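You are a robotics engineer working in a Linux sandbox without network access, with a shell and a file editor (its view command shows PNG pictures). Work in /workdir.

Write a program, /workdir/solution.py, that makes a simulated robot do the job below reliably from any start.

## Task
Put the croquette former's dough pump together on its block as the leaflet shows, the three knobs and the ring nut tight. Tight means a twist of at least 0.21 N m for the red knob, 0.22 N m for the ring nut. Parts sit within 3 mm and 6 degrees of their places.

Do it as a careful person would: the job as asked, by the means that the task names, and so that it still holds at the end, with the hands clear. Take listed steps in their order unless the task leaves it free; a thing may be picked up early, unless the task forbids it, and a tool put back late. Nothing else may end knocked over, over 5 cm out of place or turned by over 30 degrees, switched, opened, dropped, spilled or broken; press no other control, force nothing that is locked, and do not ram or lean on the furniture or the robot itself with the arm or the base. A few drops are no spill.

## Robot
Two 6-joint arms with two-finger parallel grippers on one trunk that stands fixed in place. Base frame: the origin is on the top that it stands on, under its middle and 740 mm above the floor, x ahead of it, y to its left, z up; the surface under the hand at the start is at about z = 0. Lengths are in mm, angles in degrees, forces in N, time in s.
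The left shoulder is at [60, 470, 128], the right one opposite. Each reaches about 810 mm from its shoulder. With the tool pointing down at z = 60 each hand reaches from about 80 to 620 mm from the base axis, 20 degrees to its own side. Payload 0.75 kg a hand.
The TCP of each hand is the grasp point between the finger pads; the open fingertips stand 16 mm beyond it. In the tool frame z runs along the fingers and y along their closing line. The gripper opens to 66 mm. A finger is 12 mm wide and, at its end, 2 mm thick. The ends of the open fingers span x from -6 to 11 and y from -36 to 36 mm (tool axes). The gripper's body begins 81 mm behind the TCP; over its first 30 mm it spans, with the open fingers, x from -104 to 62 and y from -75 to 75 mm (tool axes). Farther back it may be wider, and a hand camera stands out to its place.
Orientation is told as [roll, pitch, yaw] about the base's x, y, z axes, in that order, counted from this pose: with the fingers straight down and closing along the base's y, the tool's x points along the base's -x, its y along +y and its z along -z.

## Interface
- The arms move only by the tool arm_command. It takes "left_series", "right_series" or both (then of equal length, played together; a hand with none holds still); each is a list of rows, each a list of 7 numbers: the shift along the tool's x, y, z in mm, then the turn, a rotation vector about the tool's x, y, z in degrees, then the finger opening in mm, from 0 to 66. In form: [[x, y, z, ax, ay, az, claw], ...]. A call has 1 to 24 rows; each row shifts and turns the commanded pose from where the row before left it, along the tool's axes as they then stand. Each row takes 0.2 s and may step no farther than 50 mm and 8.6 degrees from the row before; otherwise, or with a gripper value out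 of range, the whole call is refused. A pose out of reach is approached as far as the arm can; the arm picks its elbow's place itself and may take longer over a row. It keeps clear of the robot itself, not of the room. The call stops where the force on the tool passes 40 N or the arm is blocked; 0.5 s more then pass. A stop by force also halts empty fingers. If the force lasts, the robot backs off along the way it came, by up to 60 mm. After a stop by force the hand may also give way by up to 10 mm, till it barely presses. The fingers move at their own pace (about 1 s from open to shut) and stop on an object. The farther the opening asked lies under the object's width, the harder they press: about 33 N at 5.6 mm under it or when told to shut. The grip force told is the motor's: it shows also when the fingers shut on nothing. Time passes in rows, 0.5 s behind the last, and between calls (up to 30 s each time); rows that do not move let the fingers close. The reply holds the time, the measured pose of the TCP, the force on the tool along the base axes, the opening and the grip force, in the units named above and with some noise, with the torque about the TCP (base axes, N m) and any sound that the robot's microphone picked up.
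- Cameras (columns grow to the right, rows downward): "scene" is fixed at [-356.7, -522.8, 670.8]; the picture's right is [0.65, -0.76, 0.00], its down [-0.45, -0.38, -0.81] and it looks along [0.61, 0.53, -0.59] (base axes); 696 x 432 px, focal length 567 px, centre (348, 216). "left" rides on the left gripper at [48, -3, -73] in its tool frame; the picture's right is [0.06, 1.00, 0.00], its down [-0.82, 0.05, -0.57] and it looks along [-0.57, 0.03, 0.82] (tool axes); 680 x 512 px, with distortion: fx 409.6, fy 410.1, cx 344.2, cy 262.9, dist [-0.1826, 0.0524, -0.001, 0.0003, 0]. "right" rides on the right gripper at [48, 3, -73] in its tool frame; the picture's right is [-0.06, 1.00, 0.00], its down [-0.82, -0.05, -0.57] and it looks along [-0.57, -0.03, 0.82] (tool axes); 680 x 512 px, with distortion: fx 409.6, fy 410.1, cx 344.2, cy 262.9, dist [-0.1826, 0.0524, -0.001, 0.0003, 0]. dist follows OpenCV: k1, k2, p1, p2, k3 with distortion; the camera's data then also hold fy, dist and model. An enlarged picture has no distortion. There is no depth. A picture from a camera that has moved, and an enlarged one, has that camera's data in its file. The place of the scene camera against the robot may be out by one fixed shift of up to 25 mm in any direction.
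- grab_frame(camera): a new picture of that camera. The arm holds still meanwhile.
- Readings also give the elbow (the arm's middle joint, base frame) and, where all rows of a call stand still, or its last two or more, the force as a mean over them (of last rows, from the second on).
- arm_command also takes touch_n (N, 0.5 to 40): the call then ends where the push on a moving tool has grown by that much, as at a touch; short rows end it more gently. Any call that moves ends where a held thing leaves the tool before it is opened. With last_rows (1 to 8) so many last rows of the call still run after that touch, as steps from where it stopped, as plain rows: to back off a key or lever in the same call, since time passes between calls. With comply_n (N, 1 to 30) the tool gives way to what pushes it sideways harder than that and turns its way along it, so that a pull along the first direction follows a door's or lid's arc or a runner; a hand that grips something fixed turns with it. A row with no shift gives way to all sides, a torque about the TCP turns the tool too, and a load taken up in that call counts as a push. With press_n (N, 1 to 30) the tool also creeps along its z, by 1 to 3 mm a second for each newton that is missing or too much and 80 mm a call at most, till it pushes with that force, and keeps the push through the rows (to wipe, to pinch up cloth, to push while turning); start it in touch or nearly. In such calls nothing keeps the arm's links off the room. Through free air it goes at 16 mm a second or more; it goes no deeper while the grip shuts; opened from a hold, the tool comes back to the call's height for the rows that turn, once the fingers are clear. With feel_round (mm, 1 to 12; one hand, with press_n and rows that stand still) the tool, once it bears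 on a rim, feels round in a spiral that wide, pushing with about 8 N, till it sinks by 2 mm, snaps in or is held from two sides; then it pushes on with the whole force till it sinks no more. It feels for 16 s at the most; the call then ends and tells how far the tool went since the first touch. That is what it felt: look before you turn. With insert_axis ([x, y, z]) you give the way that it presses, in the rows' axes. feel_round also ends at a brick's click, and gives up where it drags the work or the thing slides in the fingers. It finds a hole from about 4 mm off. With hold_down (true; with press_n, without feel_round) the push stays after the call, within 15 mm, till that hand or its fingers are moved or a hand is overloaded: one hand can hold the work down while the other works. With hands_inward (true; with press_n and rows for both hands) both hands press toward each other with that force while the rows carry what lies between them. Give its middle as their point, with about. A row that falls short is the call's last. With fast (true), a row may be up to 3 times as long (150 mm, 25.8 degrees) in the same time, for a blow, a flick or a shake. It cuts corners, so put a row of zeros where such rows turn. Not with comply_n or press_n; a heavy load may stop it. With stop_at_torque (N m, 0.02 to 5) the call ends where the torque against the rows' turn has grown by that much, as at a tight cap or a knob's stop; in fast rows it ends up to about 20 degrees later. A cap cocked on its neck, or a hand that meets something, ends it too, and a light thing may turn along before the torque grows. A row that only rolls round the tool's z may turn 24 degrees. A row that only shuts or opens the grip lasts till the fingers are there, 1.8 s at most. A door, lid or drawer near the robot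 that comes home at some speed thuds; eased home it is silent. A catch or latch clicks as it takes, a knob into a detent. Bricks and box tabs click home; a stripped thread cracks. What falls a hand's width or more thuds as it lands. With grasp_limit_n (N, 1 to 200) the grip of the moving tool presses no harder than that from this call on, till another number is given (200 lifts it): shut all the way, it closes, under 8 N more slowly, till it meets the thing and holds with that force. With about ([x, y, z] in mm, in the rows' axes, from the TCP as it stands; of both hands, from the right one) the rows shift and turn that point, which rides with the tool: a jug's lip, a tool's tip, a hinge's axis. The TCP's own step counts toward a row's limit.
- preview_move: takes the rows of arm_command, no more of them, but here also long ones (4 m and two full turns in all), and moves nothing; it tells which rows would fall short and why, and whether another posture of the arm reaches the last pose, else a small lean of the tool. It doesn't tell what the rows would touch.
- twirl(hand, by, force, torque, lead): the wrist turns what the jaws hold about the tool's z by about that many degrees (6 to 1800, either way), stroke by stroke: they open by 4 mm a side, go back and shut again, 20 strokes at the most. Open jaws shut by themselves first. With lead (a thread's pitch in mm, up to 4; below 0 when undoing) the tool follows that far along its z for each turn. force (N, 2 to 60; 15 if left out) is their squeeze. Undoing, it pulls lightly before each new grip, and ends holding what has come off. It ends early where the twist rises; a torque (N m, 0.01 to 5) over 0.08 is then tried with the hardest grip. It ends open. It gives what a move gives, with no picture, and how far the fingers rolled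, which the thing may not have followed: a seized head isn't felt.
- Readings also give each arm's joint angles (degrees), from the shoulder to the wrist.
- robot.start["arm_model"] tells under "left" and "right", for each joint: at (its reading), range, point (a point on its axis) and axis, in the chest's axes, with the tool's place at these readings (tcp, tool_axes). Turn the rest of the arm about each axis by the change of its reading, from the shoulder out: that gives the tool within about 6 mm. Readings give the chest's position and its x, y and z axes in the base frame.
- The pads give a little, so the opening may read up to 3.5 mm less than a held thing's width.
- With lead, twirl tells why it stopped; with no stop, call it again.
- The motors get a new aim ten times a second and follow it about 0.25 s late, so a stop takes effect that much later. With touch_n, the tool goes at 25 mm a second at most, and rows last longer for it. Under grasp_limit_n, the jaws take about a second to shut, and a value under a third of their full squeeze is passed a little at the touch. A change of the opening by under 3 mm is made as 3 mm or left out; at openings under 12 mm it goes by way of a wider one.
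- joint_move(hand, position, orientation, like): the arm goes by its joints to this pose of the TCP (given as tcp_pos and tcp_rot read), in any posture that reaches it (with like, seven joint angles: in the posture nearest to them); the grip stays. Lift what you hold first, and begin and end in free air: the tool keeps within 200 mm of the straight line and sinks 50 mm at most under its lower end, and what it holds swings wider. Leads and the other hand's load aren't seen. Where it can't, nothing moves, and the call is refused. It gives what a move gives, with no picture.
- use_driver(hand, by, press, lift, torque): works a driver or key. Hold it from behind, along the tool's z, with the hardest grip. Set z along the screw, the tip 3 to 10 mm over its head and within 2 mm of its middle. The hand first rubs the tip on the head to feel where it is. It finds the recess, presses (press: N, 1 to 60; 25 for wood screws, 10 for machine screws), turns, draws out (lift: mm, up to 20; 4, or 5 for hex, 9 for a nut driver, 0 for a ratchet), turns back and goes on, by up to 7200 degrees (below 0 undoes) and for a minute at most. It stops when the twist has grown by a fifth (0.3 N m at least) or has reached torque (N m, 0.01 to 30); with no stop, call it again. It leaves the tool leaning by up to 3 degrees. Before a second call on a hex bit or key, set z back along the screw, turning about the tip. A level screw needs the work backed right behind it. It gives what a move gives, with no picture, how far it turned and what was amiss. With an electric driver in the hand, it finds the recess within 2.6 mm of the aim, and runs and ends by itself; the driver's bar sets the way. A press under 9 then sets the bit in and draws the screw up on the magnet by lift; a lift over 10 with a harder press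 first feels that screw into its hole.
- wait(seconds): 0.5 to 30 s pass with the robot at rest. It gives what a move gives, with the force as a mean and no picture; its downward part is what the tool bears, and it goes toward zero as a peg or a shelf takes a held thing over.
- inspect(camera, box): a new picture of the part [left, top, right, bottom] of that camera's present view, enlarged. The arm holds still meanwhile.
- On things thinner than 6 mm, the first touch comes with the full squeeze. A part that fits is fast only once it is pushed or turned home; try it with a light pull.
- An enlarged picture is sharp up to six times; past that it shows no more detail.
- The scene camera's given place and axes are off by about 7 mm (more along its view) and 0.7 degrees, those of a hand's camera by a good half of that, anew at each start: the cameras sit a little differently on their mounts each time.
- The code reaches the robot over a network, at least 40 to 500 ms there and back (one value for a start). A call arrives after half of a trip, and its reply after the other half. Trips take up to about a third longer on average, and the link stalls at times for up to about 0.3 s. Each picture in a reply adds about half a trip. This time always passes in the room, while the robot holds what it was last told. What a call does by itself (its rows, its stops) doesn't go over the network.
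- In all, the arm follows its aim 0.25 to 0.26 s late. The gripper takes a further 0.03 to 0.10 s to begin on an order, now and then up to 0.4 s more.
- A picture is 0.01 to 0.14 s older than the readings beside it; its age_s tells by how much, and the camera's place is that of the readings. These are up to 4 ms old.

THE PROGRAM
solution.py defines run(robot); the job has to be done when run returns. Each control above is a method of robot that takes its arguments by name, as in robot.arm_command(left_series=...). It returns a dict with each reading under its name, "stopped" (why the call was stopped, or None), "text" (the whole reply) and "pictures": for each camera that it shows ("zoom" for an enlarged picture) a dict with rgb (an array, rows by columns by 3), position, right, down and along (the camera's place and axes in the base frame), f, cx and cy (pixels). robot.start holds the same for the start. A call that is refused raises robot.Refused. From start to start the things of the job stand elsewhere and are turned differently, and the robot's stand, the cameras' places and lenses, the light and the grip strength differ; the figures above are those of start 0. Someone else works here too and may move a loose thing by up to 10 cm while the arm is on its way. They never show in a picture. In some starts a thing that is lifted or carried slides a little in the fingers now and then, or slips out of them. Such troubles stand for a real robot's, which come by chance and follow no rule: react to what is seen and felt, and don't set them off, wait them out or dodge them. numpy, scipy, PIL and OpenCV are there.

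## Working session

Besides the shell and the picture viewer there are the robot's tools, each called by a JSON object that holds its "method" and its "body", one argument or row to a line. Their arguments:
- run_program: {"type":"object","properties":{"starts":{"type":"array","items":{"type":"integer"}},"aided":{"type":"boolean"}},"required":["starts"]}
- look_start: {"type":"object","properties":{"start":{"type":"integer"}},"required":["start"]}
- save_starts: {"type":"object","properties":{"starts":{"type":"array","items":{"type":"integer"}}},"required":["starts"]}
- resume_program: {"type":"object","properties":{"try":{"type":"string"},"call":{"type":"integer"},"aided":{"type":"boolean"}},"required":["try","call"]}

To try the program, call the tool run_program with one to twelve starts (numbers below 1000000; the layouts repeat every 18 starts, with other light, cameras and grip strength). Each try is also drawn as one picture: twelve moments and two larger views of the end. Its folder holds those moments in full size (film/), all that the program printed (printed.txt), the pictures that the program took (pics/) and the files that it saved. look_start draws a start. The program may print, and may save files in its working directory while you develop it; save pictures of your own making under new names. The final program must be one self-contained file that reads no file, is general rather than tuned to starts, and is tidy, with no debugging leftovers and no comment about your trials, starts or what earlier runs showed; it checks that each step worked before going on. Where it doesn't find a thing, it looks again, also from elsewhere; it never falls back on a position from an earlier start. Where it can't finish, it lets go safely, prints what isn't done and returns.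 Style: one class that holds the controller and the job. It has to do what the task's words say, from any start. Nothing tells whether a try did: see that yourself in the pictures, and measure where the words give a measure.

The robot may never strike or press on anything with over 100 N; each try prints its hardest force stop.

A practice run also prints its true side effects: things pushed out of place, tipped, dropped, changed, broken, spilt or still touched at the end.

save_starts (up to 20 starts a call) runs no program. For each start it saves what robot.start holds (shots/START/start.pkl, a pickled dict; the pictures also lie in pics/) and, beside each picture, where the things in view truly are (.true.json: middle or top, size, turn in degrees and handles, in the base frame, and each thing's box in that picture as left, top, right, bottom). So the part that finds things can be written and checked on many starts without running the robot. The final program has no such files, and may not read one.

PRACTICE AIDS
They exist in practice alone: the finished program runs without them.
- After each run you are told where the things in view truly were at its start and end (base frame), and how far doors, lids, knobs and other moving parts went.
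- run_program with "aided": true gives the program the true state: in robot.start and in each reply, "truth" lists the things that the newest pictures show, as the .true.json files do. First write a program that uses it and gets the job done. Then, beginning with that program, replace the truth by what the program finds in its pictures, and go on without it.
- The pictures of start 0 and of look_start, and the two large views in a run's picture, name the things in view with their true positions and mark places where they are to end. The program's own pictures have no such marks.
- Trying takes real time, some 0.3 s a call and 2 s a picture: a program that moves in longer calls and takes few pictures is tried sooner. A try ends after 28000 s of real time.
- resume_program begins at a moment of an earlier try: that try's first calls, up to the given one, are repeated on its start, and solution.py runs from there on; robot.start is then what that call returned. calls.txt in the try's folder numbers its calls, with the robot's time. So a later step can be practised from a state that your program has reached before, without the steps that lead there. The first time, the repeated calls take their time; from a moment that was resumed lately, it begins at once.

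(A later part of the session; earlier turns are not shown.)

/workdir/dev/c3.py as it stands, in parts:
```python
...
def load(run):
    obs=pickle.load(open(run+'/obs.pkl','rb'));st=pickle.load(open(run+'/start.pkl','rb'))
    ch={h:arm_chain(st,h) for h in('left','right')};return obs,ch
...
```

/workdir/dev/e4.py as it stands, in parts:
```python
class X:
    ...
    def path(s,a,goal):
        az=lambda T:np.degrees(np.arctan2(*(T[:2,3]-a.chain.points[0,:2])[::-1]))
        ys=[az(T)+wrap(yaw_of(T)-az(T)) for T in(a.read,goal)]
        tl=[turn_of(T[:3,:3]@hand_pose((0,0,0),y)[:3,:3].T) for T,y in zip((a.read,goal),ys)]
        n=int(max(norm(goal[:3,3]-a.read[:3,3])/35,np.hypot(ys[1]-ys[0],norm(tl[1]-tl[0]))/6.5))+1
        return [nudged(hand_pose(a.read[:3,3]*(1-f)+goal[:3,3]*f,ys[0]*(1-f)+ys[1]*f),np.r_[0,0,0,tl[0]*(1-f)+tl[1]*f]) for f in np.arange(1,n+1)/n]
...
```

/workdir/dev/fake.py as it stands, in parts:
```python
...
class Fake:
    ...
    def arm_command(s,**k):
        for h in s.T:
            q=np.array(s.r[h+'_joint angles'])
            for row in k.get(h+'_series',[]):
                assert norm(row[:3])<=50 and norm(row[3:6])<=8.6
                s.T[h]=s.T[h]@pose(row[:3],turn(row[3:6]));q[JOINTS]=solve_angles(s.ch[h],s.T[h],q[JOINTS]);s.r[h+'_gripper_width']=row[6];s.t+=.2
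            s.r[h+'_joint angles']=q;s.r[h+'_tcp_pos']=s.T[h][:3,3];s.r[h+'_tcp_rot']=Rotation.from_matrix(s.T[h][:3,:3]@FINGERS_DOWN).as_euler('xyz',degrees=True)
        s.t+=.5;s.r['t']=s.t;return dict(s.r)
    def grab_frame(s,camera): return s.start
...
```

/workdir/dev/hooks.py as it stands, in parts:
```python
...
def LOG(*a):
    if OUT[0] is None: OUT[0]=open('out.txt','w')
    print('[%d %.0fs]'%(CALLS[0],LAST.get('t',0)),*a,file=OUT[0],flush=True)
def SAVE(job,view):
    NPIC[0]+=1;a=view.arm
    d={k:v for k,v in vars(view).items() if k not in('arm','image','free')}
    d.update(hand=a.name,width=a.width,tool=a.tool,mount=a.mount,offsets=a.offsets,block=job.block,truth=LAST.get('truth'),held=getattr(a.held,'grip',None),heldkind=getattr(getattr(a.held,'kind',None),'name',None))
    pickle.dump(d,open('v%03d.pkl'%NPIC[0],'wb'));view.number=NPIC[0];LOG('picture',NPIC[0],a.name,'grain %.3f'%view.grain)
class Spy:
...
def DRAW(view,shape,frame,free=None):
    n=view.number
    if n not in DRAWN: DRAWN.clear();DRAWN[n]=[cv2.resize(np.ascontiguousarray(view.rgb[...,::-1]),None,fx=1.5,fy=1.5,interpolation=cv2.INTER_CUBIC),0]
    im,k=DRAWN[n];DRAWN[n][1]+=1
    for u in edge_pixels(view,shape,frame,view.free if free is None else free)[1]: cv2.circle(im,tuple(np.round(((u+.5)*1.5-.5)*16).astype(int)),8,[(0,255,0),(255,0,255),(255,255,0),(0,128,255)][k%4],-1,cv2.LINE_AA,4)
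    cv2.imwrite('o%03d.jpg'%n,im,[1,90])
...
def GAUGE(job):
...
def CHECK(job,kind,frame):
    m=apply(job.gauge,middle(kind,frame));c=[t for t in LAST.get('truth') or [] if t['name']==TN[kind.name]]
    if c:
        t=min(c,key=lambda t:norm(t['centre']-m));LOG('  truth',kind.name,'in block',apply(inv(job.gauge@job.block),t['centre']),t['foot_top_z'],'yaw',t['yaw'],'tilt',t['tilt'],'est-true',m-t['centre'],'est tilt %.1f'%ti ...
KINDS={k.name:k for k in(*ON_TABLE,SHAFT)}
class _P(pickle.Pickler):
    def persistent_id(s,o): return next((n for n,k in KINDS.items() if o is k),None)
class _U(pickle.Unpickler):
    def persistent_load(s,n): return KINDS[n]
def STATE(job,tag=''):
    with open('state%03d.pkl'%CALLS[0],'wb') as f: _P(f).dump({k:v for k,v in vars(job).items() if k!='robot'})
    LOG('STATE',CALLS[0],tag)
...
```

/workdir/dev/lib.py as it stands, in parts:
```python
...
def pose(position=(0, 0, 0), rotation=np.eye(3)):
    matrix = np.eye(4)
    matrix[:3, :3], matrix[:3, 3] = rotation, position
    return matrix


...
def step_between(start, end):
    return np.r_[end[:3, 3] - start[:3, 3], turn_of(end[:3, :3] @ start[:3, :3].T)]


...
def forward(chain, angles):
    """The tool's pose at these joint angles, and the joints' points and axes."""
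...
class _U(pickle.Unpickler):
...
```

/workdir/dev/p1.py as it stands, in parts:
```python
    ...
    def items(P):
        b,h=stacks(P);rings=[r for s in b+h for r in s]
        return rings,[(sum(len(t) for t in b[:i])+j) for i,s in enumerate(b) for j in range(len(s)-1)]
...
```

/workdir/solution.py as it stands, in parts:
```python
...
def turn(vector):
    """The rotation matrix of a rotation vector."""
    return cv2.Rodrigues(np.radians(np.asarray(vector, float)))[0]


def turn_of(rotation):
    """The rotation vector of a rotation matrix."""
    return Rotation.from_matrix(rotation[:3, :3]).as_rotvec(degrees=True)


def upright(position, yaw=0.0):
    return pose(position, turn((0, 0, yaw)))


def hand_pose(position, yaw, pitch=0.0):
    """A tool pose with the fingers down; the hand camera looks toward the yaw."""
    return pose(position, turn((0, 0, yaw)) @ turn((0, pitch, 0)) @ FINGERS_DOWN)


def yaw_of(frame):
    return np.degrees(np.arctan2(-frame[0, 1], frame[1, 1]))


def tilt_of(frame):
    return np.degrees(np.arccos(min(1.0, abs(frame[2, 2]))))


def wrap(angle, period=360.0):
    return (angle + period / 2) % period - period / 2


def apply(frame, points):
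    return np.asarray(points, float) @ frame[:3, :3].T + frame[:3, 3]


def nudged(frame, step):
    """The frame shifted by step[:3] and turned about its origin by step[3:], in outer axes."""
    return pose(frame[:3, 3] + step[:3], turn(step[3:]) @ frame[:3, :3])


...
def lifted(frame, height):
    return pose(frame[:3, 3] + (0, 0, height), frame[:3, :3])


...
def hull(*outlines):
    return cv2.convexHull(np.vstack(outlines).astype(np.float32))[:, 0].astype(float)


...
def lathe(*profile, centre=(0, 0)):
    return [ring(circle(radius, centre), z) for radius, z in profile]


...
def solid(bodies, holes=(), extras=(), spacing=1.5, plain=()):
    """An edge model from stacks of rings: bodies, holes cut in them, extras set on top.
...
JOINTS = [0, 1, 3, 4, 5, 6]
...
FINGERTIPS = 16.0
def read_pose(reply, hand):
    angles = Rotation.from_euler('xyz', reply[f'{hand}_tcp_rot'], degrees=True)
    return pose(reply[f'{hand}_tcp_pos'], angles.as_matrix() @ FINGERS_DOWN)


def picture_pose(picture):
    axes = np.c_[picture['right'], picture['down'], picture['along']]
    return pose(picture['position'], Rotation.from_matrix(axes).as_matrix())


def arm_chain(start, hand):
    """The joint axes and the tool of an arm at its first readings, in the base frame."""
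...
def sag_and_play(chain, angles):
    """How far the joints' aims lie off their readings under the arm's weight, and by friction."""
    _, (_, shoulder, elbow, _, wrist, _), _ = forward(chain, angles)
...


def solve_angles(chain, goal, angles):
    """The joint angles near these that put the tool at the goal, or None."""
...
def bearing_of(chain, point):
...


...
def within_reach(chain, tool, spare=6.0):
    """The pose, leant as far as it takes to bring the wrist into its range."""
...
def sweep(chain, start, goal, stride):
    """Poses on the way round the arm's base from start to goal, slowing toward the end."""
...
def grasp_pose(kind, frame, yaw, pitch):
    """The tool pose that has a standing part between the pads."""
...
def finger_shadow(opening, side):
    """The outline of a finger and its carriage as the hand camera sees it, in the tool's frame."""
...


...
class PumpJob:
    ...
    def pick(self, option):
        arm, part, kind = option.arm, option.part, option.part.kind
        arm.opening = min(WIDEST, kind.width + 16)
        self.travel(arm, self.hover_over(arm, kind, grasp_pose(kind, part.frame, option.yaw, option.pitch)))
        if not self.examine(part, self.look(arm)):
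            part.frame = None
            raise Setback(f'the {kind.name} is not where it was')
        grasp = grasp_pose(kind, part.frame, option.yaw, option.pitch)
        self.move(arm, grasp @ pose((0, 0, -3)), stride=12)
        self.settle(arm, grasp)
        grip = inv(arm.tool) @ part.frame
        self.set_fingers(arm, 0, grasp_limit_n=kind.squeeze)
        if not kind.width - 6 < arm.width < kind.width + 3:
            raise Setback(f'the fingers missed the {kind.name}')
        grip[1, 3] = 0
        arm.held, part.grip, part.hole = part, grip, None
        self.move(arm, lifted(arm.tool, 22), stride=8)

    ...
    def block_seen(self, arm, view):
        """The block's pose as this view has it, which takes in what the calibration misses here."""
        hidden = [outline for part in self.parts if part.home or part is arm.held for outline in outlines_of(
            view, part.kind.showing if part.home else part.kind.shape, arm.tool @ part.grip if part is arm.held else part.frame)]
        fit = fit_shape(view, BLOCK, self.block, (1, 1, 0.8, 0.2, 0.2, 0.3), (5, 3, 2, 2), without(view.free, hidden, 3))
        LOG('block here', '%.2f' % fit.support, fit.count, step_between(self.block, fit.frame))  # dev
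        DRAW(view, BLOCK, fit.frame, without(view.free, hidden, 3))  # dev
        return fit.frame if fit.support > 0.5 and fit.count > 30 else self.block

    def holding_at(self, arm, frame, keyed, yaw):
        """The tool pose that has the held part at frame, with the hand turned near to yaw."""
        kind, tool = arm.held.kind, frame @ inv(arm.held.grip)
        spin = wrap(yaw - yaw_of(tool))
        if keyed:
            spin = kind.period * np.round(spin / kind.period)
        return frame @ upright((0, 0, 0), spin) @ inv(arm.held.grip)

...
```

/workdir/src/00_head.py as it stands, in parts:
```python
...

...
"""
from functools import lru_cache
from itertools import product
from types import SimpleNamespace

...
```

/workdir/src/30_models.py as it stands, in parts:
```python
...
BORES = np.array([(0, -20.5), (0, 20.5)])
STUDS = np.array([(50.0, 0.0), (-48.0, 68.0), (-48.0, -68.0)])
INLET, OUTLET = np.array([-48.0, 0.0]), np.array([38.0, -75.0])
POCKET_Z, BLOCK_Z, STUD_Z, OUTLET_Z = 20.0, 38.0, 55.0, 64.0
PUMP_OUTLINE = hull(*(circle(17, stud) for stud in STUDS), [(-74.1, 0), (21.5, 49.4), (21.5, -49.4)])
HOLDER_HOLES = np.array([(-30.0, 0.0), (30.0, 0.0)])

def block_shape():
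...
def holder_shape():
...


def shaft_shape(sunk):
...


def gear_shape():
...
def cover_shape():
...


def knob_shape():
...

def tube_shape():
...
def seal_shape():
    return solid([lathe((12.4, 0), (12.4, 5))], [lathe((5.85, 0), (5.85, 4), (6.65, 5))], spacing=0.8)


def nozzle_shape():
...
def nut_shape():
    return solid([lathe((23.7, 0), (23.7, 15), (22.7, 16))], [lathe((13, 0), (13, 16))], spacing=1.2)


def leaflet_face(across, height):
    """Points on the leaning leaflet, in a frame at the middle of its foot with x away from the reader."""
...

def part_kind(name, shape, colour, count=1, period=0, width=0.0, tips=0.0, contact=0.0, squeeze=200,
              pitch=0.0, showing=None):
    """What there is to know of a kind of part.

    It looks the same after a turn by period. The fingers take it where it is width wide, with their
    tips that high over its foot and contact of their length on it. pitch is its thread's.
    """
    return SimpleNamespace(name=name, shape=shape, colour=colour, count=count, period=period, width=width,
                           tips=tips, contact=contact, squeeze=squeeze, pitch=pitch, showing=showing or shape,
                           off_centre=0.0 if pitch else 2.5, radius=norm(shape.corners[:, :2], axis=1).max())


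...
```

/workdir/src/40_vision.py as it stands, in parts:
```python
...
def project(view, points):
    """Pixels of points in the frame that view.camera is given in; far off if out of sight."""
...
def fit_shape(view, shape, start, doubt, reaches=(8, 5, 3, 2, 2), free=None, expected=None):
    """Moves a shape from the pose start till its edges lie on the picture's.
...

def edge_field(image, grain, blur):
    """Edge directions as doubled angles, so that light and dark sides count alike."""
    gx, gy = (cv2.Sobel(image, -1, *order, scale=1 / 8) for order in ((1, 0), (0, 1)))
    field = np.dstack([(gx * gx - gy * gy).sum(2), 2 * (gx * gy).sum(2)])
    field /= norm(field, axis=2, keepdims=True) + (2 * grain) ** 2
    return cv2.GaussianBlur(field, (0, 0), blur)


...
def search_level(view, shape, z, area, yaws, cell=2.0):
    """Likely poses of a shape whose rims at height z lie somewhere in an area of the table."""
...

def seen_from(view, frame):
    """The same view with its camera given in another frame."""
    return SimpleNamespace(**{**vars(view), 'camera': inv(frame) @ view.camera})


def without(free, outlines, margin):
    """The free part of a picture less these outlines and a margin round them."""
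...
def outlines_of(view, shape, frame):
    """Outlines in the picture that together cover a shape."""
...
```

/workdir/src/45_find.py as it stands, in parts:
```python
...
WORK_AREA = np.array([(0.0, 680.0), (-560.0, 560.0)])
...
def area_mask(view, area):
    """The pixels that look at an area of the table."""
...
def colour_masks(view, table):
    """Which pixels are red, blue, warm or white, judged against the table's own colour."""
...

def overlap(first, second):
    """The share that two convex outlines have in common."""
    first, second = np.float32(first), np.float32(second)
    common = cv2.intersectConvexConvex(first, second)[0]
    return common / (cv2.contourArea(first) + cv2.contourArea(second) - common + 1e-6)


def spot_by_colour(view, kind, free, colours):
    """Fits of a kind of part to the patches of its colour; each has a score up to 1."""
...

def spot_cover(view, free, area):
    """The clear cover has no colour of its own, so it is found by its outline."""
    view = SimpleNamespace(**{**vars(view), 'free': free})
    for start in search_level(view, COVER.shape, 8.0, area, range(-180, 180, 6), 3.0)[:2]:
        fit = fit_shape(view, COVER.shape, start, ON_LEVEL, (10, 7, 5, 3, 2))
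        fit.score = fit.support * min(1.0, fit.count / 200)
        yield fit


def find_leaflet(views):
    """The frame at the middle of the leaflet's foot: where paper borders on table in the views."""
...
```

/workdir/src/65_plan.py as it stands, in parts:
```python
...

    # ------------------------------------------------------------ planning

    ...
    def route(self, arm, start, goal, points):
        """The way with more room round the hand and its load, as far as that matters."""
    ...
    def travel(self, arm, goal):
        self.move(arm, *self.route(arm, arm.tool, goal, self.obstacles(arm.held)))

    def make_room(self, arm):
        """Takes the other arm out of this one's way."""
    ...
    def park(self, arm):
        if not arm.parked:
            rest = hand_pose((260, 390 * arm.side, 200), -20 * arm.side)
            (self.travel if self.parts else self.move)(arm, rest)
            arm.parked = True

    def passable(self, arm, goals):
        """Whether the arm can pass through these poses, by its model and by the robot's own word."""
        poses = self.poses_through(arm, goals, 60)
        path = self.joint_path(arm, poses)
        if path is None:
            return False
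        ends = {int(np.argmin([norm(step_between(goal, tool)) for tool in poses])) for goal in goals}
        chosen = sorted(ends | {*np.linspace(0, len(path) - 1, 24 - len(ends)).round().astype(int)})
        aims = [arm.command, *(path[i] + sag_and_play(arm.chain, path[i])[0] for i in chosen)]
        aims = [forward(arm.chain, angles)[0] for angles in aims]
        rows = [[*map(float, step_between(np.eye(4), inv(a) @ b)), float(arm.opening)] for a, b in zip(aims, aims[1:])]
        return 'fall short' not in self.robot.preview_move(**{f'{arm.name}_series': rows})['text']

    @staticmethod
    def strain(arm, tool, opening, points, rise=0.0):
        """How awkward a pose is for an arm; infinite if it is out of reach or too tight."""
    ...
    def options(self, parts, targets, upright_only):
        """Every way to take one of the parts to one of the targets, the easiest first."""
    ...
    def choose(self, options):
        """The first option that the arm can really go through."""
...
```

```bash
cd /workdir && ls runs/015_start2/pics | head -8; cat runs/015_start2/pics/$(ls runs/015_start2/pics | grep json | grep -v true | sed -n 6p); sed -n 1,14p runs/015_start2/calls.txt | cut -c1-200; cat > dev/g3.py <<'E'
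import sys,json;sys.path.insert(0,'/workdir/dev')
from lib import *
run='runs/015_start2'
J=[f for f in sorted(glob.glob(run+'/pics/*.json')) if 'true' not in f and not os.path.basename(f).startswith('000')]
V=sorted(glob.glob(run+'/v*.pkl'));print(len(J),len(V))
st=_U(open(run+'/state038.pkl','rb')).load() if False else None
import lib
st=lib._U(open(glob.glob(run+'/state*.pkl')[0],'rb')).load();A={a.name:a for a in st['arms']}
for j,v in list(zip(J,V))[:40]:
    p=json.load(open(j));d=pickle.load(open(v,'rb'));a=A[d['hand']]
    T=pose(p['position'],Rotation.from_matrix(np.c_[p['right'],p['down'],p['along']]).as_matrix())
    print(os.path.basename(j),step_between(forward(a.chain,d['angles'])[0]@a.given_mount,T),p.get('age_s'))
E
python3 dev/g3.py
```

```text
000_left.json
000_left.png
000_right.json
000_right.png
000_scene.json
000_scene.png
004_right.json
004_right.png
{"position": [270.8, -404.3, 426.7], "right": [-0.8894, -0.4561, -0.0321], "down": [-0.4569, 0.8842, 0.0965], "along": [-0.0156, 0.1004, -0.9948], "f": 409.6, "cx": 344.2, "cy": 262.9, "fy": 410.1, "dist": [-0.1826, 0.0524, -0.001, 0.0003, 0], "model": "radial", "age_s": 0.102}1 3.6 s arm_command
2 6.8 s arm_command
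3 7.2 s grab_frame
4 11.4 s arm_command
5 11.7 s grab_frame
6 16.4 s arm_command
7 16.8 s grab_frame
8 20.2 s arm_command
9 20.5 s grab_frame
10 24.4 s arm_command
11 24.8 s grab_frame
12 28.4 s arm_command
13 28.7 s grab_frame
14 32.2 s arm_command
49 49
004_right.json [-0.73  0.06 -0.63  0.1   0.05  0.03] 0.094
006_right.json [ 0.49  0.19 -0.17 -0.02  0.03 -0.03] 0.076
009_right.json [ 0.33  1.37 -0.23  0.01 -0.13  0.07] 0.102
011_right.json [-0.06  1.7  -0.35  0.17 -0.06  0.04] 0.09
014_right.json [ 0.66  1.42 -0.32  0.11 -0.1   0.01] 0.087
016_right.json [ 0.67  0.49 -0.22  0.05 -0.04 -0.06] 0.079
019_right.json [ 0.81  0.41 -0.14  0.04 -0.02 -0.05] 0.078
021_right.json [ 0.23  0.32 -0.13 -0.01 -0.   -0.01] 0.084
024_right.json [ 0.22 -0.05  0.06  0.06  0.08 -0.03] 0.096
028_left.json [ 0.22 -0.3   0.35  0.02 -0.04  0.03] 0.099
030_left.json [-0.39  0.07  0.03 -0.01  0.06 -0.02] 0.067
033_left.json [0.07 1.   0.16 0.17 0.06 0.02] 0.08
035_left.json [0.88 0.26 0.14 0.21 0.01 0.09] 0.075
038_left.json [ 0.14  0.53  0.21  0.18 -0.01  0.  ] 0.075
040_left.json [-0.17  0.1  -0.11  0.1   0.05 -0.02] 0.097
043_left.json [-0.35  0.61  0.05  0.07  0.07 -0.  ] 0.077
045_left.json [-0.16 -0.09 -0.15  0.06  0.05 -0.  ] 0.067
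048_left.json [-0.15 -0.29 -0.17 -0.02  0.01  0.04] 0.078
054_left.json [ 0.39  0.57 -0.13  0.21  0.01  0.06] 0.095
068_left.json [-0.1  -0.11 -0.48  0.03 -0.08  0.01] 0.075
077_left.json [ 0.07 -0.21 -0.17 -0.06 -0.05  0.  ] 0.09
081_left.json [-0.27 -0.19 -0.01  0.03 -0.01 -0.01] 0.076
092_left.json [-0.41  0.3  -0.35  0.02  0.05  0.01] 0.077
094_left.json [-0.28  0.41 -0.22  0.06  0.03  0.03] 0.09
097_left.json [-0.25  0.16  0.17  0.07  0.05  0.04] 0.092
105_left.json [ 0.21 -0.26 -0.39 -0.05 -0.14 -0.03] 0.091
131_left.json [ 0.41 -0.17 -0.27  0.1  -0.07 -0.01] 0.097
156_left.json [ 0.46 -0.34 -0.12  0.07 -0.05  0.01] 0.094
177_left.json [-0.12  0.47 -0.15  0.11  0.1   0.24] 0.091
186_left.json [-0.38  0.46 -0.04 -0.02  0.08  0.05] 0.07
189_left.json [-0.55  0.17 -0.13  0.08  0.04  0.08] 0.08
192_left.json [-0.64  0.39 -0.29  0.04  0.    0.03] 0.08
199_left.json [-0.58  0.48 -0.15  0.03  0.04 -0.06] 0.091
205_left.json [-0.18  0.38 -0.07  0.03  0.02 -0.06] 0.088
212_left.json [-0.26  0.34 -0.09  0.05  0.04  0.02] 0.082
218_left.json [ 0.07  0.42  0.02  0.12  0.05 -0.02] 0.099
221_left.json [-0.23  0.92  0.36  0.11  0.12 -0.01] 0.099
226_right.json [ 0.72  0.19  0.03  0.03  0.03 -0.02] 0.076
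233_right.json [ 0.94  0.66  0.1  -0.02 -0.06 -0.01] 0.07
235_right.json [ 0.65  0.66 -0.02  0.03 -0.05 -0.02] 0.098
```

```bash
cd /workdir && grep -h -E "seen|truth|foot|STATE" runs/009_start*/out.txt runs/014_start[45]/out.txt | grep -B1 -A2 " seen " | grep -v "^--" | cut -c1-140 | head -90; grep -h -E "fingers 0" runs/009_start1/out.txt runs/014_start4/out.txt
```

```text
[53 109s] foot  [ 38.26 -74.17  47.29   0.06   0.14  -2.47]
[56 112s] seen 0.68 196 [ 38.39 -74.27  47.51   0.61  -0.43  -3.93]
[56 112s]   truth filling tube in block [ 37.83 -75.03  70.  ] [46.0, 94.0] yaw -119.0 tilt 0 est-true [0.37 0.52 1.51] est tilt 0.7
[56 112s] STATE 56 done filling tube
[72 137s] foot  [ 38.97 -73.45  64.67   0.26   0.21   0.51]
[75 140s] seen 0.38 106 [ 39.29 -73.62  65.16   0.11   0.06  -1.46]
[75 140s]   truth seal in block [ 37.83 -75.03  55.  ] [52.0, 57.0] yaw -165.0 tilt 0 est-true [ 1.46  1.41 12.66] est tilt 0.1
[75 140s] STATE 75 done seal
[89 164s] foot  [ 37.84 -74.34  58.03   0.27  -0.4   32.67]
[92 167s] seen 0.80 308 [ 37.77 -74.54  57.92   0.11   0.11  33.04]
[92 167s]   truth nozzle in block [ 36.83 -75.03  75.  ] [57.0, 93.0] yaw -67.0 tilt 0 est-true [0.98 0.47 0.92] est tilt 0.2
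[92 167s] STATE 92 done nozzle
[108 194s] foot  [ 38.14 -74.66  62.77   0.22  -0.08  34.17]
[109 194s] seen 0.54 181 [ 38.16 -74.47  62.35   0.29   0.19  33.47]
[109 194s]   truth ring nut in block [ 37.83 -75.03  70.  ] [62.0, 79.0] yaw -100.0 tilt 0 est-true [0.36 0.54 0.35] est tilt 0.3
[109 194s] STATE 109 on thread
[110 239s] foot  [ 39.94 -72.58  73.71   0.13   0.48  31.36]
[111 239s] seen 0.21 89 [ 39.32 -73.45  74.92  -0.42   1.31  31.61]
[111 239s]   truth ring nut in block [ 37.83 -75.03  69.  ] [61.0, 77.0] yaw -99.0 tilt 0 est-true [ 1.65  1.7  13.92] est tilt 1.4
[112 276s] foot  [ 39.72 -70.96  65.02   0.54   0.41  32.06]
[113 276s] seen 0.23 95 [ 39.48 -71.6   66.39   1.23  -0.09  29.74]
[113 276s]   truth ring nut in block [ 37.83 -75.03  67.  ] [59.0, 75.0] yaw -88.0 tilt 0 est-true [1.67 3.27 7.39] est tilt 1.2
[114 307s] foot  [ 38.28 -74.29  59.94   0.81   0.5   32.95]
[115 307s] seen 0.37 152 [ 37.96 -74.7   58.99   1.18  -0.51  34.7 ]
[115 307s]   truth ring nut in block [ 37.83 -75.03  65.  ] [57.0, 73.0] yaw -88.0 tilt 0 est-true [0.11 0.16 1.98] est tilt 1.3
[116 321s] foot  [ 38.41 -73.8   61.01   0.63   0.95   6.36]
[117 321s] seen 0.34 141 [ 38.37 -73.94  60.43   1.03   0.24   8.11]
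[117 321s]   truth ring nut in block [ 37.83 -75.03  64.  ] [56.0, 72.0] yaw -109.0 tilt 0 est-true [0.58 0.95 4.43] est tilt 1.1
[120 324s] seen 0.59 246 [ 38.32 -74.35  56.84   1.21   0.24   6.7 ]
[120 324s]   truth ring nut in block [ 37.83 -75.03  64.  ] [56.0, 72.0] yaw -109.0 tilt 0 est-true [0.53 0.52 0.83] est tilt 1.2
[38 68s] STATE 38 
[52 106s] foot  [ 38.   -75.48  47.66  -0.18   0.28  46.99]
[55 109s] seen 0.64 186 [ 37.82 -75.73  47.96  -0.77   0.06  47.75]
[55 109s]   truth filling tube in block [ 38.36 -75.87  70.  ] [46.0, 94.0] yaw 44.0 tilt 0 est-true [-0.65  0.43  1.95] est tilt 0.7
[55 109s] STATE 55 done filling tube
[70 137s] foot  [ 37.43 -74.04  65.01   0.18   0.38  -5.14]
[73 140s] seen 0.41 114 [ 37.41 -74.68  65.47   0.37  -0.18  -5.71]
[73 140s]   truth seal in block [ 38.36 -74.87  55.  ] [52.0, 57.0] yaw 5.0 tilt 0 est-true [-0.96  0.17 12.97] est tilt 0.4
[73 140s] STATE 73 done seal
[85 160s] foot  [ 38.67 -74.49  56.96  -0.11  -0.21 -29.89]
[88 163s] seen 0.75 291 [ 38.01 -74.98  57.88  -0.02   0.27 -29.15]
[88 163s]   truth nozzle in block [ 38.36 -74.87  75.  ] [57.0, 93.0] yaw 39.0 tilt 0 est-true [-0.27 -0.13  0.88] est tilt 0.3
[88 163s] STATE 88 done nozzle
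[102 189s] foot  [ 37.12 -75.67  61.89   0.31   0.17  54.28]
[103 189s] seen 0.43 142 [ 37.1  -75.86  63.47   0.26  -0.11  55.09]
[103 189s]   truth ring nut in block [ 38.36 -74.87  70.  ] [62.0, 78.0] yaw 21.0 tilt 0 est-true [-1.26 -1.03  1.47] est tilt 0.3
[103 189s] STATE 103 on thread
[104 229s] foot  [ 36.13 -76.58  62.56  -0.64   1.25  55.94]
[105 229s] seen 0.38 157 [ 36.98 -76.09  61.66  -0.17   0.05  53.57]
[105 229s]   truth ring nut in block [ 38.36 -74.87  69.  ] [61.0, 77.0] yaw 27.0 tilt 0 est-true [-1.38 -1.2   0.66] est tilt 0.2
[106 260s] foot  [ 36.82 -74.83  58.37  -0.57   1.07  56.76]
[107 260s] seen 0.51 213 [ 37.99 -74.47  57.96   0.09   0.12  54.29]
[107 260s]   truth ring nut in block [ 38.36 -74.87  67.  ] [59.0, 75.0] yaw 28.0 tilt 0 est-true [-0.35  0.4  -1.04] est tilt 0.1
[108 291s] foot  [ 38.79 -73.24  56.93  -0.29   0.44  58.68]
[109 291s] seen 0.43 179 [ 38.17 -74.38  56.32  -1.96   2.44  62.  ]
[109 291s]   truth ring nut in block [ 38.36 -74.87  65.  ] [57.0, 73.0] yaw 30.0 tilt 0 est-true [-0.04  0.88 -0.69] est tilt 3.0
[110 305s] foot  [ 37.61 -75.18  55.1   -0.92   0.58  35.5 ]
[111 305s] seen 0.58 243 [ 38.24 -74.29  55.77   0.29   0.23  36.45]
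[111 305s]   truth ring nut in block [ 38.36 -74.87  64.  ] [56.0, 72.0] yaw 13.0 tilt 0 est-true [-0.08  0.55 -0.23] est tilt 0.4
[114 308s] seen 0.64 266 [ 38.45 -74.4   55.84   0.51  -0.22  37.88]
[114 308s]   truth ring nut in block [ 38.36 -74.87  64.  ] [56.0, 72.0] yaw 13.0 tilt 0 est-true [ 0.08  0.39 -0.16] est tilt 0.5
[46 97s] fingers 0 8.4 32.3 
[69 130s] fingers 0 8.4 33.3 
[96 170s] fingers 0 20.9 33.2 
[120 209s] fingers 0 20.5 33.4 
[144 249s] fingers 0 27.4 32.8 
[45 97s] fingers 0 8.4 32.9 
[63 122s] fingers 0 22.8 3.7 
[81 149s] fingers 0 22.4 32.8 
[99 178s] fingers 0 47.5 32.7 
```

```bash
cd /workdir && grep -h -o -E "stopped in row.*|stopped: .*" runs/*/out.txt runs/*/printed.txt 2>/dev/null | cut -c1-330 | sed -E 's/row [0-9]+/row N/' | sort | uniq -c | sort -rn | head; sed -n 221,275p runs/015_start2/out.txt | grep -v -E "picture|seen|foot" | cut -c1-200
```

```text
      9 stopped in row N (left hand): the torque grew by the amount asked; the commanded pose is now the measured one 
      4 stopped: the twist at the wrist rose to the torque asked for
      3 stopped in row N (right hand): the torque grew by the amount asked; the commanded pose is now the measured one 
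      1 stopped: the grip shut on nothing {'stopped': 'the grip shut on nothing', 't': 397.6, 'left_tcp_pos': [361.9, 5.8, 75.9], 'left_tcp_rot': [2.7, 5.0, -28.4], 'left_force': [2.2, -4.1, 0.2], 'left_mean force': [2.9, -4.39, 0.55], 'left_wrist_torque': [0.07, 0.02, -0.01], 'left_gripper_width': 0.0, 'left_grasp_force': 13.7, 'left_j
[146 295s] roll 240 did 142.9 q6 -33.3 shift [-0.72 -0.92  0.06] M [-0.03, -0.01, -0.26] F [-1.2, 3.0, 0.2] w 29.9 10.0 stopped in row 8 (left hand): the torque grew by the amount asked; the commanded
[146 295s] total 2178.632209889863
[147 295s]   truth knob in block [50.13 -0.25 57.  ] [46.0, 69.0] yaw -122.0 tilt 0 est-true [ 0.15 -0.53  0.89] est tilt 1.2
[148 297s] fingers 40 40.0 0.1 
[149 299s] roll -60 did -59.9 q6 26.9 shift [ 0.29 -1.3   0.45] M [0.05, -0.01, -0.03] F [1.5, -1.8, 0.6] w 40.0 0.2  
[150 300s] move left [366.19  -1.42  63.04] err [ 1.55  0.12 -8.02  0.24  0.27  0.67] F [-3.1, 5.3, 0.1] w 40.0  
[151 302s] move left [366.29  -1.12  66.55] err [ 1.65  0.42 -4.52  0.27  0.13  0.67] F [1.9, -1.7, -2.1] w 40.0  
[152 303s] move left [365.4    0.18  67.45] err [ 0.76  1.71 -3.61  0.28  0.13  0.56] F [5.1, -6.6, 0.0] w 40.0  
[153 304s] move left [363.45  -2.44  72.5 ] err [-1.2  -0.91  1.44  0.08 -0.23 -0.03] F [-1.4, 2.0, -2.2] w 40.0  
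[154 306s] fingers 0 29.2 32.9 
[155 306s]   truth knob in block [50.13 -0.25 57.  ] [46.0, 69.0] yaw -121.0 tilt 0 est-true [ 0.47 -0.3   0.81] est tilt 2.2
[156 308s] roll 40 did 2.5 q6 24.3 shift [ 0.  -0.1  0.2] M [-0.12, 0.11, -0.35] F [-0.7, 4.2, 0.3] w 29.2 33.0 stopped in row 3 (left hand): the torque grew by the amount asked; the commanded pose is
[157 309s] roll 0.001 did -0.4 q6 24.6 shift [ 0.  0. -0.] M [-0.21, 0.06, -0.17] F [-1.5, 3.0, 0.4] w 29.2 32.9  
[158 309s]   truth knob in block [50.13 -0.25 57.  ] [46.0, 69.0] yaw -121.0 tilt 0 est-true [ 0.58 -0.54  0.98] est tilt 1.0
[159 311s] roll 40 did 1.6 q6 23.0 shift [-0.1   0.    0.08] M [-0.14, 0.13, -0.35] F [-1.4, 4.1, 0.7] w 29.2 33.1 stopped in row 3 (left hand): the torque grew by the amount asked; the commanded pose
[160 313s] roll 0.001 did -0.5 q6 23.5 shift [ 0.  0. -0.] M [-0.17, 0.02, -0.19] F [-1.8, 3.8, 0.6] w 29.2 32.9  
[161 313s]   truth knob in block [50.13 -0.25 57.  ] [46.0, 69.0] yaw -122.0 tilt 0 est-true [ 0.51 -0.56  1.08] est tilt 1.3
[162 314s] roll 3 did 1.6 q6 21.9 shift [-0.    0.1  -0.01] M [-0.21, -0.04, 0.38] F [-2.6, 2.4, 0.0] w 29.2 33.2  
[163 316s] roll 3 did 3.1 q6 18.8 shift [ 0. -0.  0.] M [-0.15, -0.06, 0.43] F [-2.9, 2.2, -0.4] w 29.2 33.0  
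[164 317s] roll 3 did 2.6 q6 16.2 shift [-0.  -0.1 -0. ] M [-0.26, 0.03, 0.52] F [-2.1, 1.8, 0.4] w 29.2 33.4  
[165 319s] roll 3 did 3.0 q6 13.3 shift [-0.  0. -0.] M [-0.1, -0.16, 0.51] F [-3.2, 1.6, -0.2] w 29.2 33.5  
[166 320s] roll 3 did 3.0 q6 10.3 shift [-0.1  0.1 -0. ] M [-0.07, -0.13, 0.54] F [-3.0, 3.4, 0.6] w 29.2 33.3  
[167 320s]   truth knob in block [50.13 -0.25 57.  ] [46.0, 69.0] yaw -133.0 tilt 0 est-true [ 0.53 -0.58  1.05] est tilt 0.9
[168 322s] roll 3 did 2.9 q6 7.4 shift [-0.2   0.2   0.09] M [-0.12, -0.18, 0.62] F [-3.1, 3.6, -0.6] w 29.5 33.0  
[169 324s] roll 3 did 2.9 q6 4.5 shift [-0.1   0.1  -0.01] M [-0.03, -0.13, 0.6] F [-3.1, 1.3, 0.1] w 29.5 32.6  
[170 325s] roll 3 did 3.2 q6 1.3 shift [-0.39  0.6  -0.11] M [0.06, -0.06, 0.62] F [-1.6, -0.4, 1.0] w 29.9 33.4  
[171 327s] roll 3 did 3.0 q6 -1.7 shift [-0.    0.2  -0.11] M [0.04, 0.0, 0.62] F [-0.6, -2.2, 6.0] w 29.9 32.9  
[172 328s] roll 3 did 3.1 q6 -4.7 shift [-0.1   0.3   0.08] M [0.05, -0.17, 0.58] F [-3.5, 2.9, 1.7] w 30.2 33.1  
[173 328s]   truth knob in block [50.13 -0.25 57.  ] [46.0, 69.0] yaw -138.0 tilt 0 est-true [-0.49  0.8   1.86] est tilt 0.3
[174 330s] roll 3 did 3.1 q6 -7.8 shift [-0.3   0.5   0.18] M [0.12, -0.24, 0.53] F [-4.7, 5.6, 2.0] w 30.2 32.6  
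[175 332s] roll 3 did 3.1 q6 -10.9 shift [-0.09  0.8   0.18] M [0.03, -0.2, 0.47] F [-5.6, 6.3, 1.6] w 30.2 32.9  
[176 333s] roll 3 did 3.5 q6 -14.4 shift [ 0.3  -0.31 -0.17] M [0.27, 0.01, 0.3] F [0.6, -0.7, 6.1] w 30.6 32.9  
[177 334s] roll 3 did 2.9 q6 -17.3 shift [ 0.39 -0.8  -0.08] M [0.05, -0.04, 0.26] F [-3.7, 5.4, -0.5] w 30.2 33.0  
[178 336s] roll 3 did 3.0 q6 -20.3 shift [ 0.1  -0.6  -0.07] M [0.16, -0.2, 0.24] F [-1.8, 0.2, 1.4] w 30.2 33.0  
```

```bash
cd /workdir && python3 - <<'E'
import re
def sub(fn,old,new,count=1):
    s=open(fn).read();assert old in s,(fn,old[:60]);open(fn,'w').write(s.replace(old,new,count))
m='src/30_models.py'
sub(m,"solid([lathe((12.4, 0), (12.4, 5))], [lathe((5.85, 0), (5.85, 4), (6.65, 5))], spacing=0.8)","solid([lathe((12.65, 0), (12.65, 5))], [lathe((5.85, 0), (5.85, 4), (6.7, 5))], spacing=0.8)")
sub(m,"solid([lathe((23.7, 0), (23.7, 15), (22.7, 16))], [lathe((13, 0), (13, 16))], spacing=1.2)","solid([lathe((23.55, 0), (23.55, 15), (22.6, 16))], [lathe((12.9, 12), (12.9, 16))], spacing=1.2)")
s=open(m).read();i=s.index('def part_kind')
s=s[:i]+'''def part_kind(name, shape, colour, count=1, period=0, width=0.0, tips=0.0, contact=0.0, squeeze=FULL_GRIP,
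              pitch=0.0, tight=0.0, showing=None):
    """What there is to know of a kind of part.

    It looks the same after a turn by period. The fingers take it where it is width wide, with their
    tips that high over its foot and contact of their length on it. A threaded part has a pitch and
    is tight from that twist on. showing is what can be seen of it when it stands in a bore.
    """
    return SimpleNamespace(name=name, shape=shape, colour=colour, count=count, period=period, width=width,
                           tips=tips, contact=contact, squeeze=squeeze, pitch=pitch, tight=tight,
                           showing=showing or shape, off_centre=0.0 if pitch else 2.5,
                           radius=norm(shape.corners[:, :2], axis=1).max())


BLOCK = block_shape()
HOLDER = part_kind('shaft block', holder_shape(), 'warm', period=180)
SHAFT = part_kind('shaft', shaft_shape(0), 'white', 2, width=10, tips=27, contact=18, showing=shaft_shape(16))
GEAR = part_kind('gear', gear_shape(), 'white', 2, period=45, width=22, tips=20, contact=12)
COVER = part_kind('cover', cover_shape(), None, period=360, width=28, tips=12, contact=20)
KNOB = part_kind('knob', knob_shape(), 'red', 3, period=60, width=30, tips=8, contact=16,
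                 pitch=1.25, tight=0.21)
TUBE = part_kind('filling tube', tube_shape(), 'warm', width=10, tips=27, contact=18)
SEAL = part_kind('seal', seal_shape(), 'blue', width=25, tips=0.5, contact=4, squeeze=6)
NOZZLE = part_kind('nozzle', nozzle_shape(), 'white', width=24, tips=12, contact=14)
NUT = part_kind('ring nut', nut_shape(), 'warm', width=48, tips=3, contact=12, pitch=2.0, tight=0.22)
ON_TABLE = (HOLDER, GEAR, COVER, KNOB, TUBE, SEAL, NOZZLE, NUT)

# The leaflet's steps: the part, where it goes, and the heights of its foot where it first meets
# the pump, where the fingers let it go and where it ends.
Step = namedtuple('Step', 'kind spots entry release final')
STEPS = (Step(SHAFT, BORES, POCKET_Z, 4.0, 4.0),
         Step(GEAR, BORES, 51.0, POCKET_Z, POCKET_Z),
         Step(COVER, [INLET], STUD_Z, BLOCK_Z, BLOCK_Z),
         Step(KNOB, STUDS, STUD_Z, 53.5, 46.0),
         Step(TUBE, [OUTLET], OUTLET_Z, 46.0, 46.0),
         Step(SEAL, [OUTLET], 94.0, 65.0, 52.0),
         Step(NOZZLE, [OUTLET], 94.0, 57.0, 57.0),
         Step(NUT, [OUTLET], 94.0, 62.4, 56.0))
'''
s=s.replace("HOLDER_HOLES = np.array([(-30.0, 0.0), (30.0, 0.0)])","HOLDER_HOLES = np.array([(-30.0, 0.0, 4.0), (30.0, 0.0, 4.0)])\nFULL_GRIP = 200")
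open(m,'w').write(s)
sub('src/00_head.py',"from functools import lru_cache","from collections import namedtuple\nfrom functools import lru_cache")
E
cat > src/55_misc.py <<'E'


# ---------------------------------------------------------------- the robot at work

WIDEST = 66.0
STILL = np.zeros(6)
PITCHES = (0, -7, 7, -14, 14, -21, 21, -28, 28, -35, 35, 42)
PRESS = 3.0             # how far the command goes past a seat, so that the soft arm bears on it
STROKE = (155, -145)    # the wrist's roll at the two ends of a screwing stroke
PATIENCE = 6            # setbacks that one step may have

# Where the left hand looks from (position, yaw, pitch); the right one mirrors it.
SURVEY = (((190, 210, 340), 50, 30), ((410, 280, 340), -30, 0), ((270, 400, 340), -120, 30),
          ((330, 130, 340), -175, 30))
SECOND_SURVEY = (((250, 330, 330), -20, 10), ((380, 330, 330), 60, 10), ((300, 230, 330), 130, 20),
                 ((250, 200, 330), -90, 15), ((390, 150, 330), -40, 0))


class Setback(Exception):
    """A step did not work; it may be tried again."""


def new_part(kind, frame, hole=None):
    """A part in the room: hole is its place in the shaft block, home its place in the pump."""
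    return SimpleNamespace(kind=kind, frame=frame, hole=hole, grip=None, origin=None, home=None, done=False)


def new_place(frame, rise, keyed=False, step=None, index=None, hole=None):
    """Where a part is let go, coming down from rise above; keyed if its turn matters there."""
    return SimpleNamespace(frame=frame, rise=rise, keyed=keyed, step=step, index=index, hole=hole, arm=None)
E
cat > src/60_arm.py <<'E'


class PumpJob:
    """The controller of both arms and the job that they do."""

    def __init__(self, robot):
        self.robot = robot
        self.arms = [self.new_arm(name, side) for name, side in (('left', 1), ('right', -1))]
        self.take_readings(robot.start)
        for arm in self.arms:
            arm.command = self.resting_command(arm, arm.angles)
        self.block, self.leaflet = None, None
        self.sightings, self.parts, self.missed = [], [], []

    # ------------------------------------------------------------ readings and moves

    def new_arm(self, name, side):
        start = self.robot.start
        picture = start['pictures'][name]
        mount = inv(read_pose(start, name)) @ picture_pose(picture)
        return SimpleNamespace(name=name, side=side, chain=arm_chain(start, name), given_mount=mount,
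                               mount=mount, distortion=np.array(picture['dist'], float), offsets=np.zeros(6),
                               friction=np.ones(6), opening=WIDEST, held=None, parked=False)

    @staticmethod
    def set_angles(arm, reading, rough):
        """The joints' readings are coarse, so they are refined by the pose read for the tool."""
        fine = solve_angles(arm.chain, reading, rough)
        arm.angles = rough if fine is None or np.abs(fine - rough).max() > 2 else fine
        arm.tool = forward(arm.chain, arm.angles + arm.offsets)[0]

    def take_readings(self, reply):
        for arm in self.arms:
            self.set_angles(arm, read_pose(reply, arm.name), np.array(reply[f'{arm.name}_joint angles'])[JOINTS])
            arm.width = reply[f'{arm.name}_gripper_width']
            arm.twist = reply[f'{arm.name}_wrist_torque'][2]

    @staticmethod
    def resting_command(arm, angles):
        """The command that holds the arm at these angles without leaning on its joints' friction."""
        return angles + sag_and_play(arm.chain, angles)[0]

    @staticmethod
    def rows_to(arm, aim):
        """The rows that take the arm's command on to these joint angles."""
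        whole = inv(forward(arm.chain, arm.command)[0]) @ forward(arm.chain, aim)[0]
        count = int(max(norm(whole[:3, 3]) / 47, norm(turn_of(whole)) / 8.1)) + 1
        aims = [forward(arm.chain, between)[0] for between in np.linspace(arm.command, aim, count + 1)]
        arm.command = aim
        return [step_between(np.eye(4), inv(a) @ b) for a, b in zip(aims, aims[1:])]

    def play(self, arm, rows, **options):
        """Plays rows on one arm and tells whether they ran to their end; a seventh number is the opening."""
        series = [[*map(float, row), float(arm.opening)][:7] for row in rows]
        arm.opening, arm.parked = series[-1][6], False
        for first in range(0, len(series), 24):
            reply = self.robot.arm_command(**{f'{arm.name}_series': series[first:first + 24]}, **options)
            self.take_readings(reply)
            arm.force = reply[arm.name + '_force']  # dev
            cut_short = bool(reply['stopped']) or 'out of reach' in reply['text']
            if cut_short:
                LOG('CUT', ' | '.join(l for l in reply['text'].split('\n') if not any(w in l for w in ('joint', 'elbow', 'chest', '_tcp_', 'torque:', '_force:'))))  # dev
                reset = 'commanded pose is now the measured' in reply['text']
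                arm.command = arm.angles if reset else self.resting_command(arm, arm.angles)
                break
        if arm.held and arm.width < arm.held.kind.width - 7:
            part, arm.held = arm.held, None
            part.frame = arm.tool @ part.grip
            self.forget(part, 'slipped out of the fingers')
        return not cut_short

    @staticmethod
    def poses_through(arm, goals, stride):
        return [tool for leg in zip((arm.tool, *goals), goals) for tool in sweep(arm.chain, *leg, stride)]

    @staticmethod
    def joint_path(arm, poses):
        """The joint readings at which the tool passes these poses, or None if it can't."""
        path, angles = [], arm.angles + arm.offsets
        low, high = arm.chain.limits.T + arm.offsets + [[2], [-2]]
        for tool in poses:
            angles = solve_angles(arm.chain, tool, angles)
            if angles is None or (angles < low).any() or (angles > high).any():
                return None
            path.append(angles - arm.offsets)
        return path

    def rows_along(self, arm, path):
        """Rows that lead the joints along a path against their sag and friction, and each joint's last way."""
        rows, passed, way = [], arm.angles, np.zeros(6)
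        for angles in path:
            moving = np.abs(angles - passed) > 0.04
            way = np.where(moving, np.sign(angles - passed), way)
            passed = np.where(moving, angles, passed)
            sag, play = sag_and_play(arm.chain, passed)
            rows += self.rows_to(arm, passed + sag + way * play * arm.friction)
        return rows, way

    def move(self, arm, *goals, stride=40.0, free=True, **options):
        """Moves the tool through the goals; free means that it is to touch nothing."""
        path = self.joint_path(arm, self.poses_through(arm, goals, stride))
        if path is None:
            raise Setback(f'the {arm.name} arm cannot get there')
        before = arm.angles  # dev
        rows, way = self.rows_along(arm, path)
        ending = [STILL, *self.rows_to(arm, self.resting_command(arm, path[-1]))] if free else [STILL]
        arrived = self.play(arm, rows + ending, **options)
        LOG('move' if free else 'push', arm.name, arm.tool[:3, 3], 'err', step_between(goals[-1], arm.tool), 'F', arm.force, 'w', arm.width)  # dev
        MOVED(arm, before, path, way, free, len(rows))  # dev
        if free:
            if not arrived or norm(arm.tool[:3, 3] - goals[-1][:3, 3]) > 12:
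                raise Setback(f'the {arm.name} arm was held up on its way')
            self.learn(arm, (arm.angles - path[-1]) * np.abs(way), way)
        return arrived

    @staticmethod
    def learn(arm, miss, way):
        """Puts what the joints missed their goal by down to their sag and their friction, part each."""
        arm.command = arm.command + 0.35 * miss
        arm.friction = np.clip(arm.friction - 0.25 * miss * way / sag_and_play(arm.chain, arm.angles)[1], 0.4, 1.7)

    def settle(self, arm, goal, point=(0, 0, FINGERTIPS), within=0.8):
        """Trims the pose till a point of the tool is close to where the goal has it."""
        for attempt in range(5):
            miss = norm((apply(goal, point) - apply(arm.tool, point)) * (1, 1, 0.5))
            if miss < within and norm(step_between(goal, arm.tool)[3:]) < max(0.7, within):
                return
            if attempt < 4:
                self.move(arm, goal, stride=10)
        if miss > within + 2:
            raise Setback(f'the {arm.name} hand is in touch with something')

    def ease(self, arm):
        """The rows that take the push off whatever the hand bears on."""
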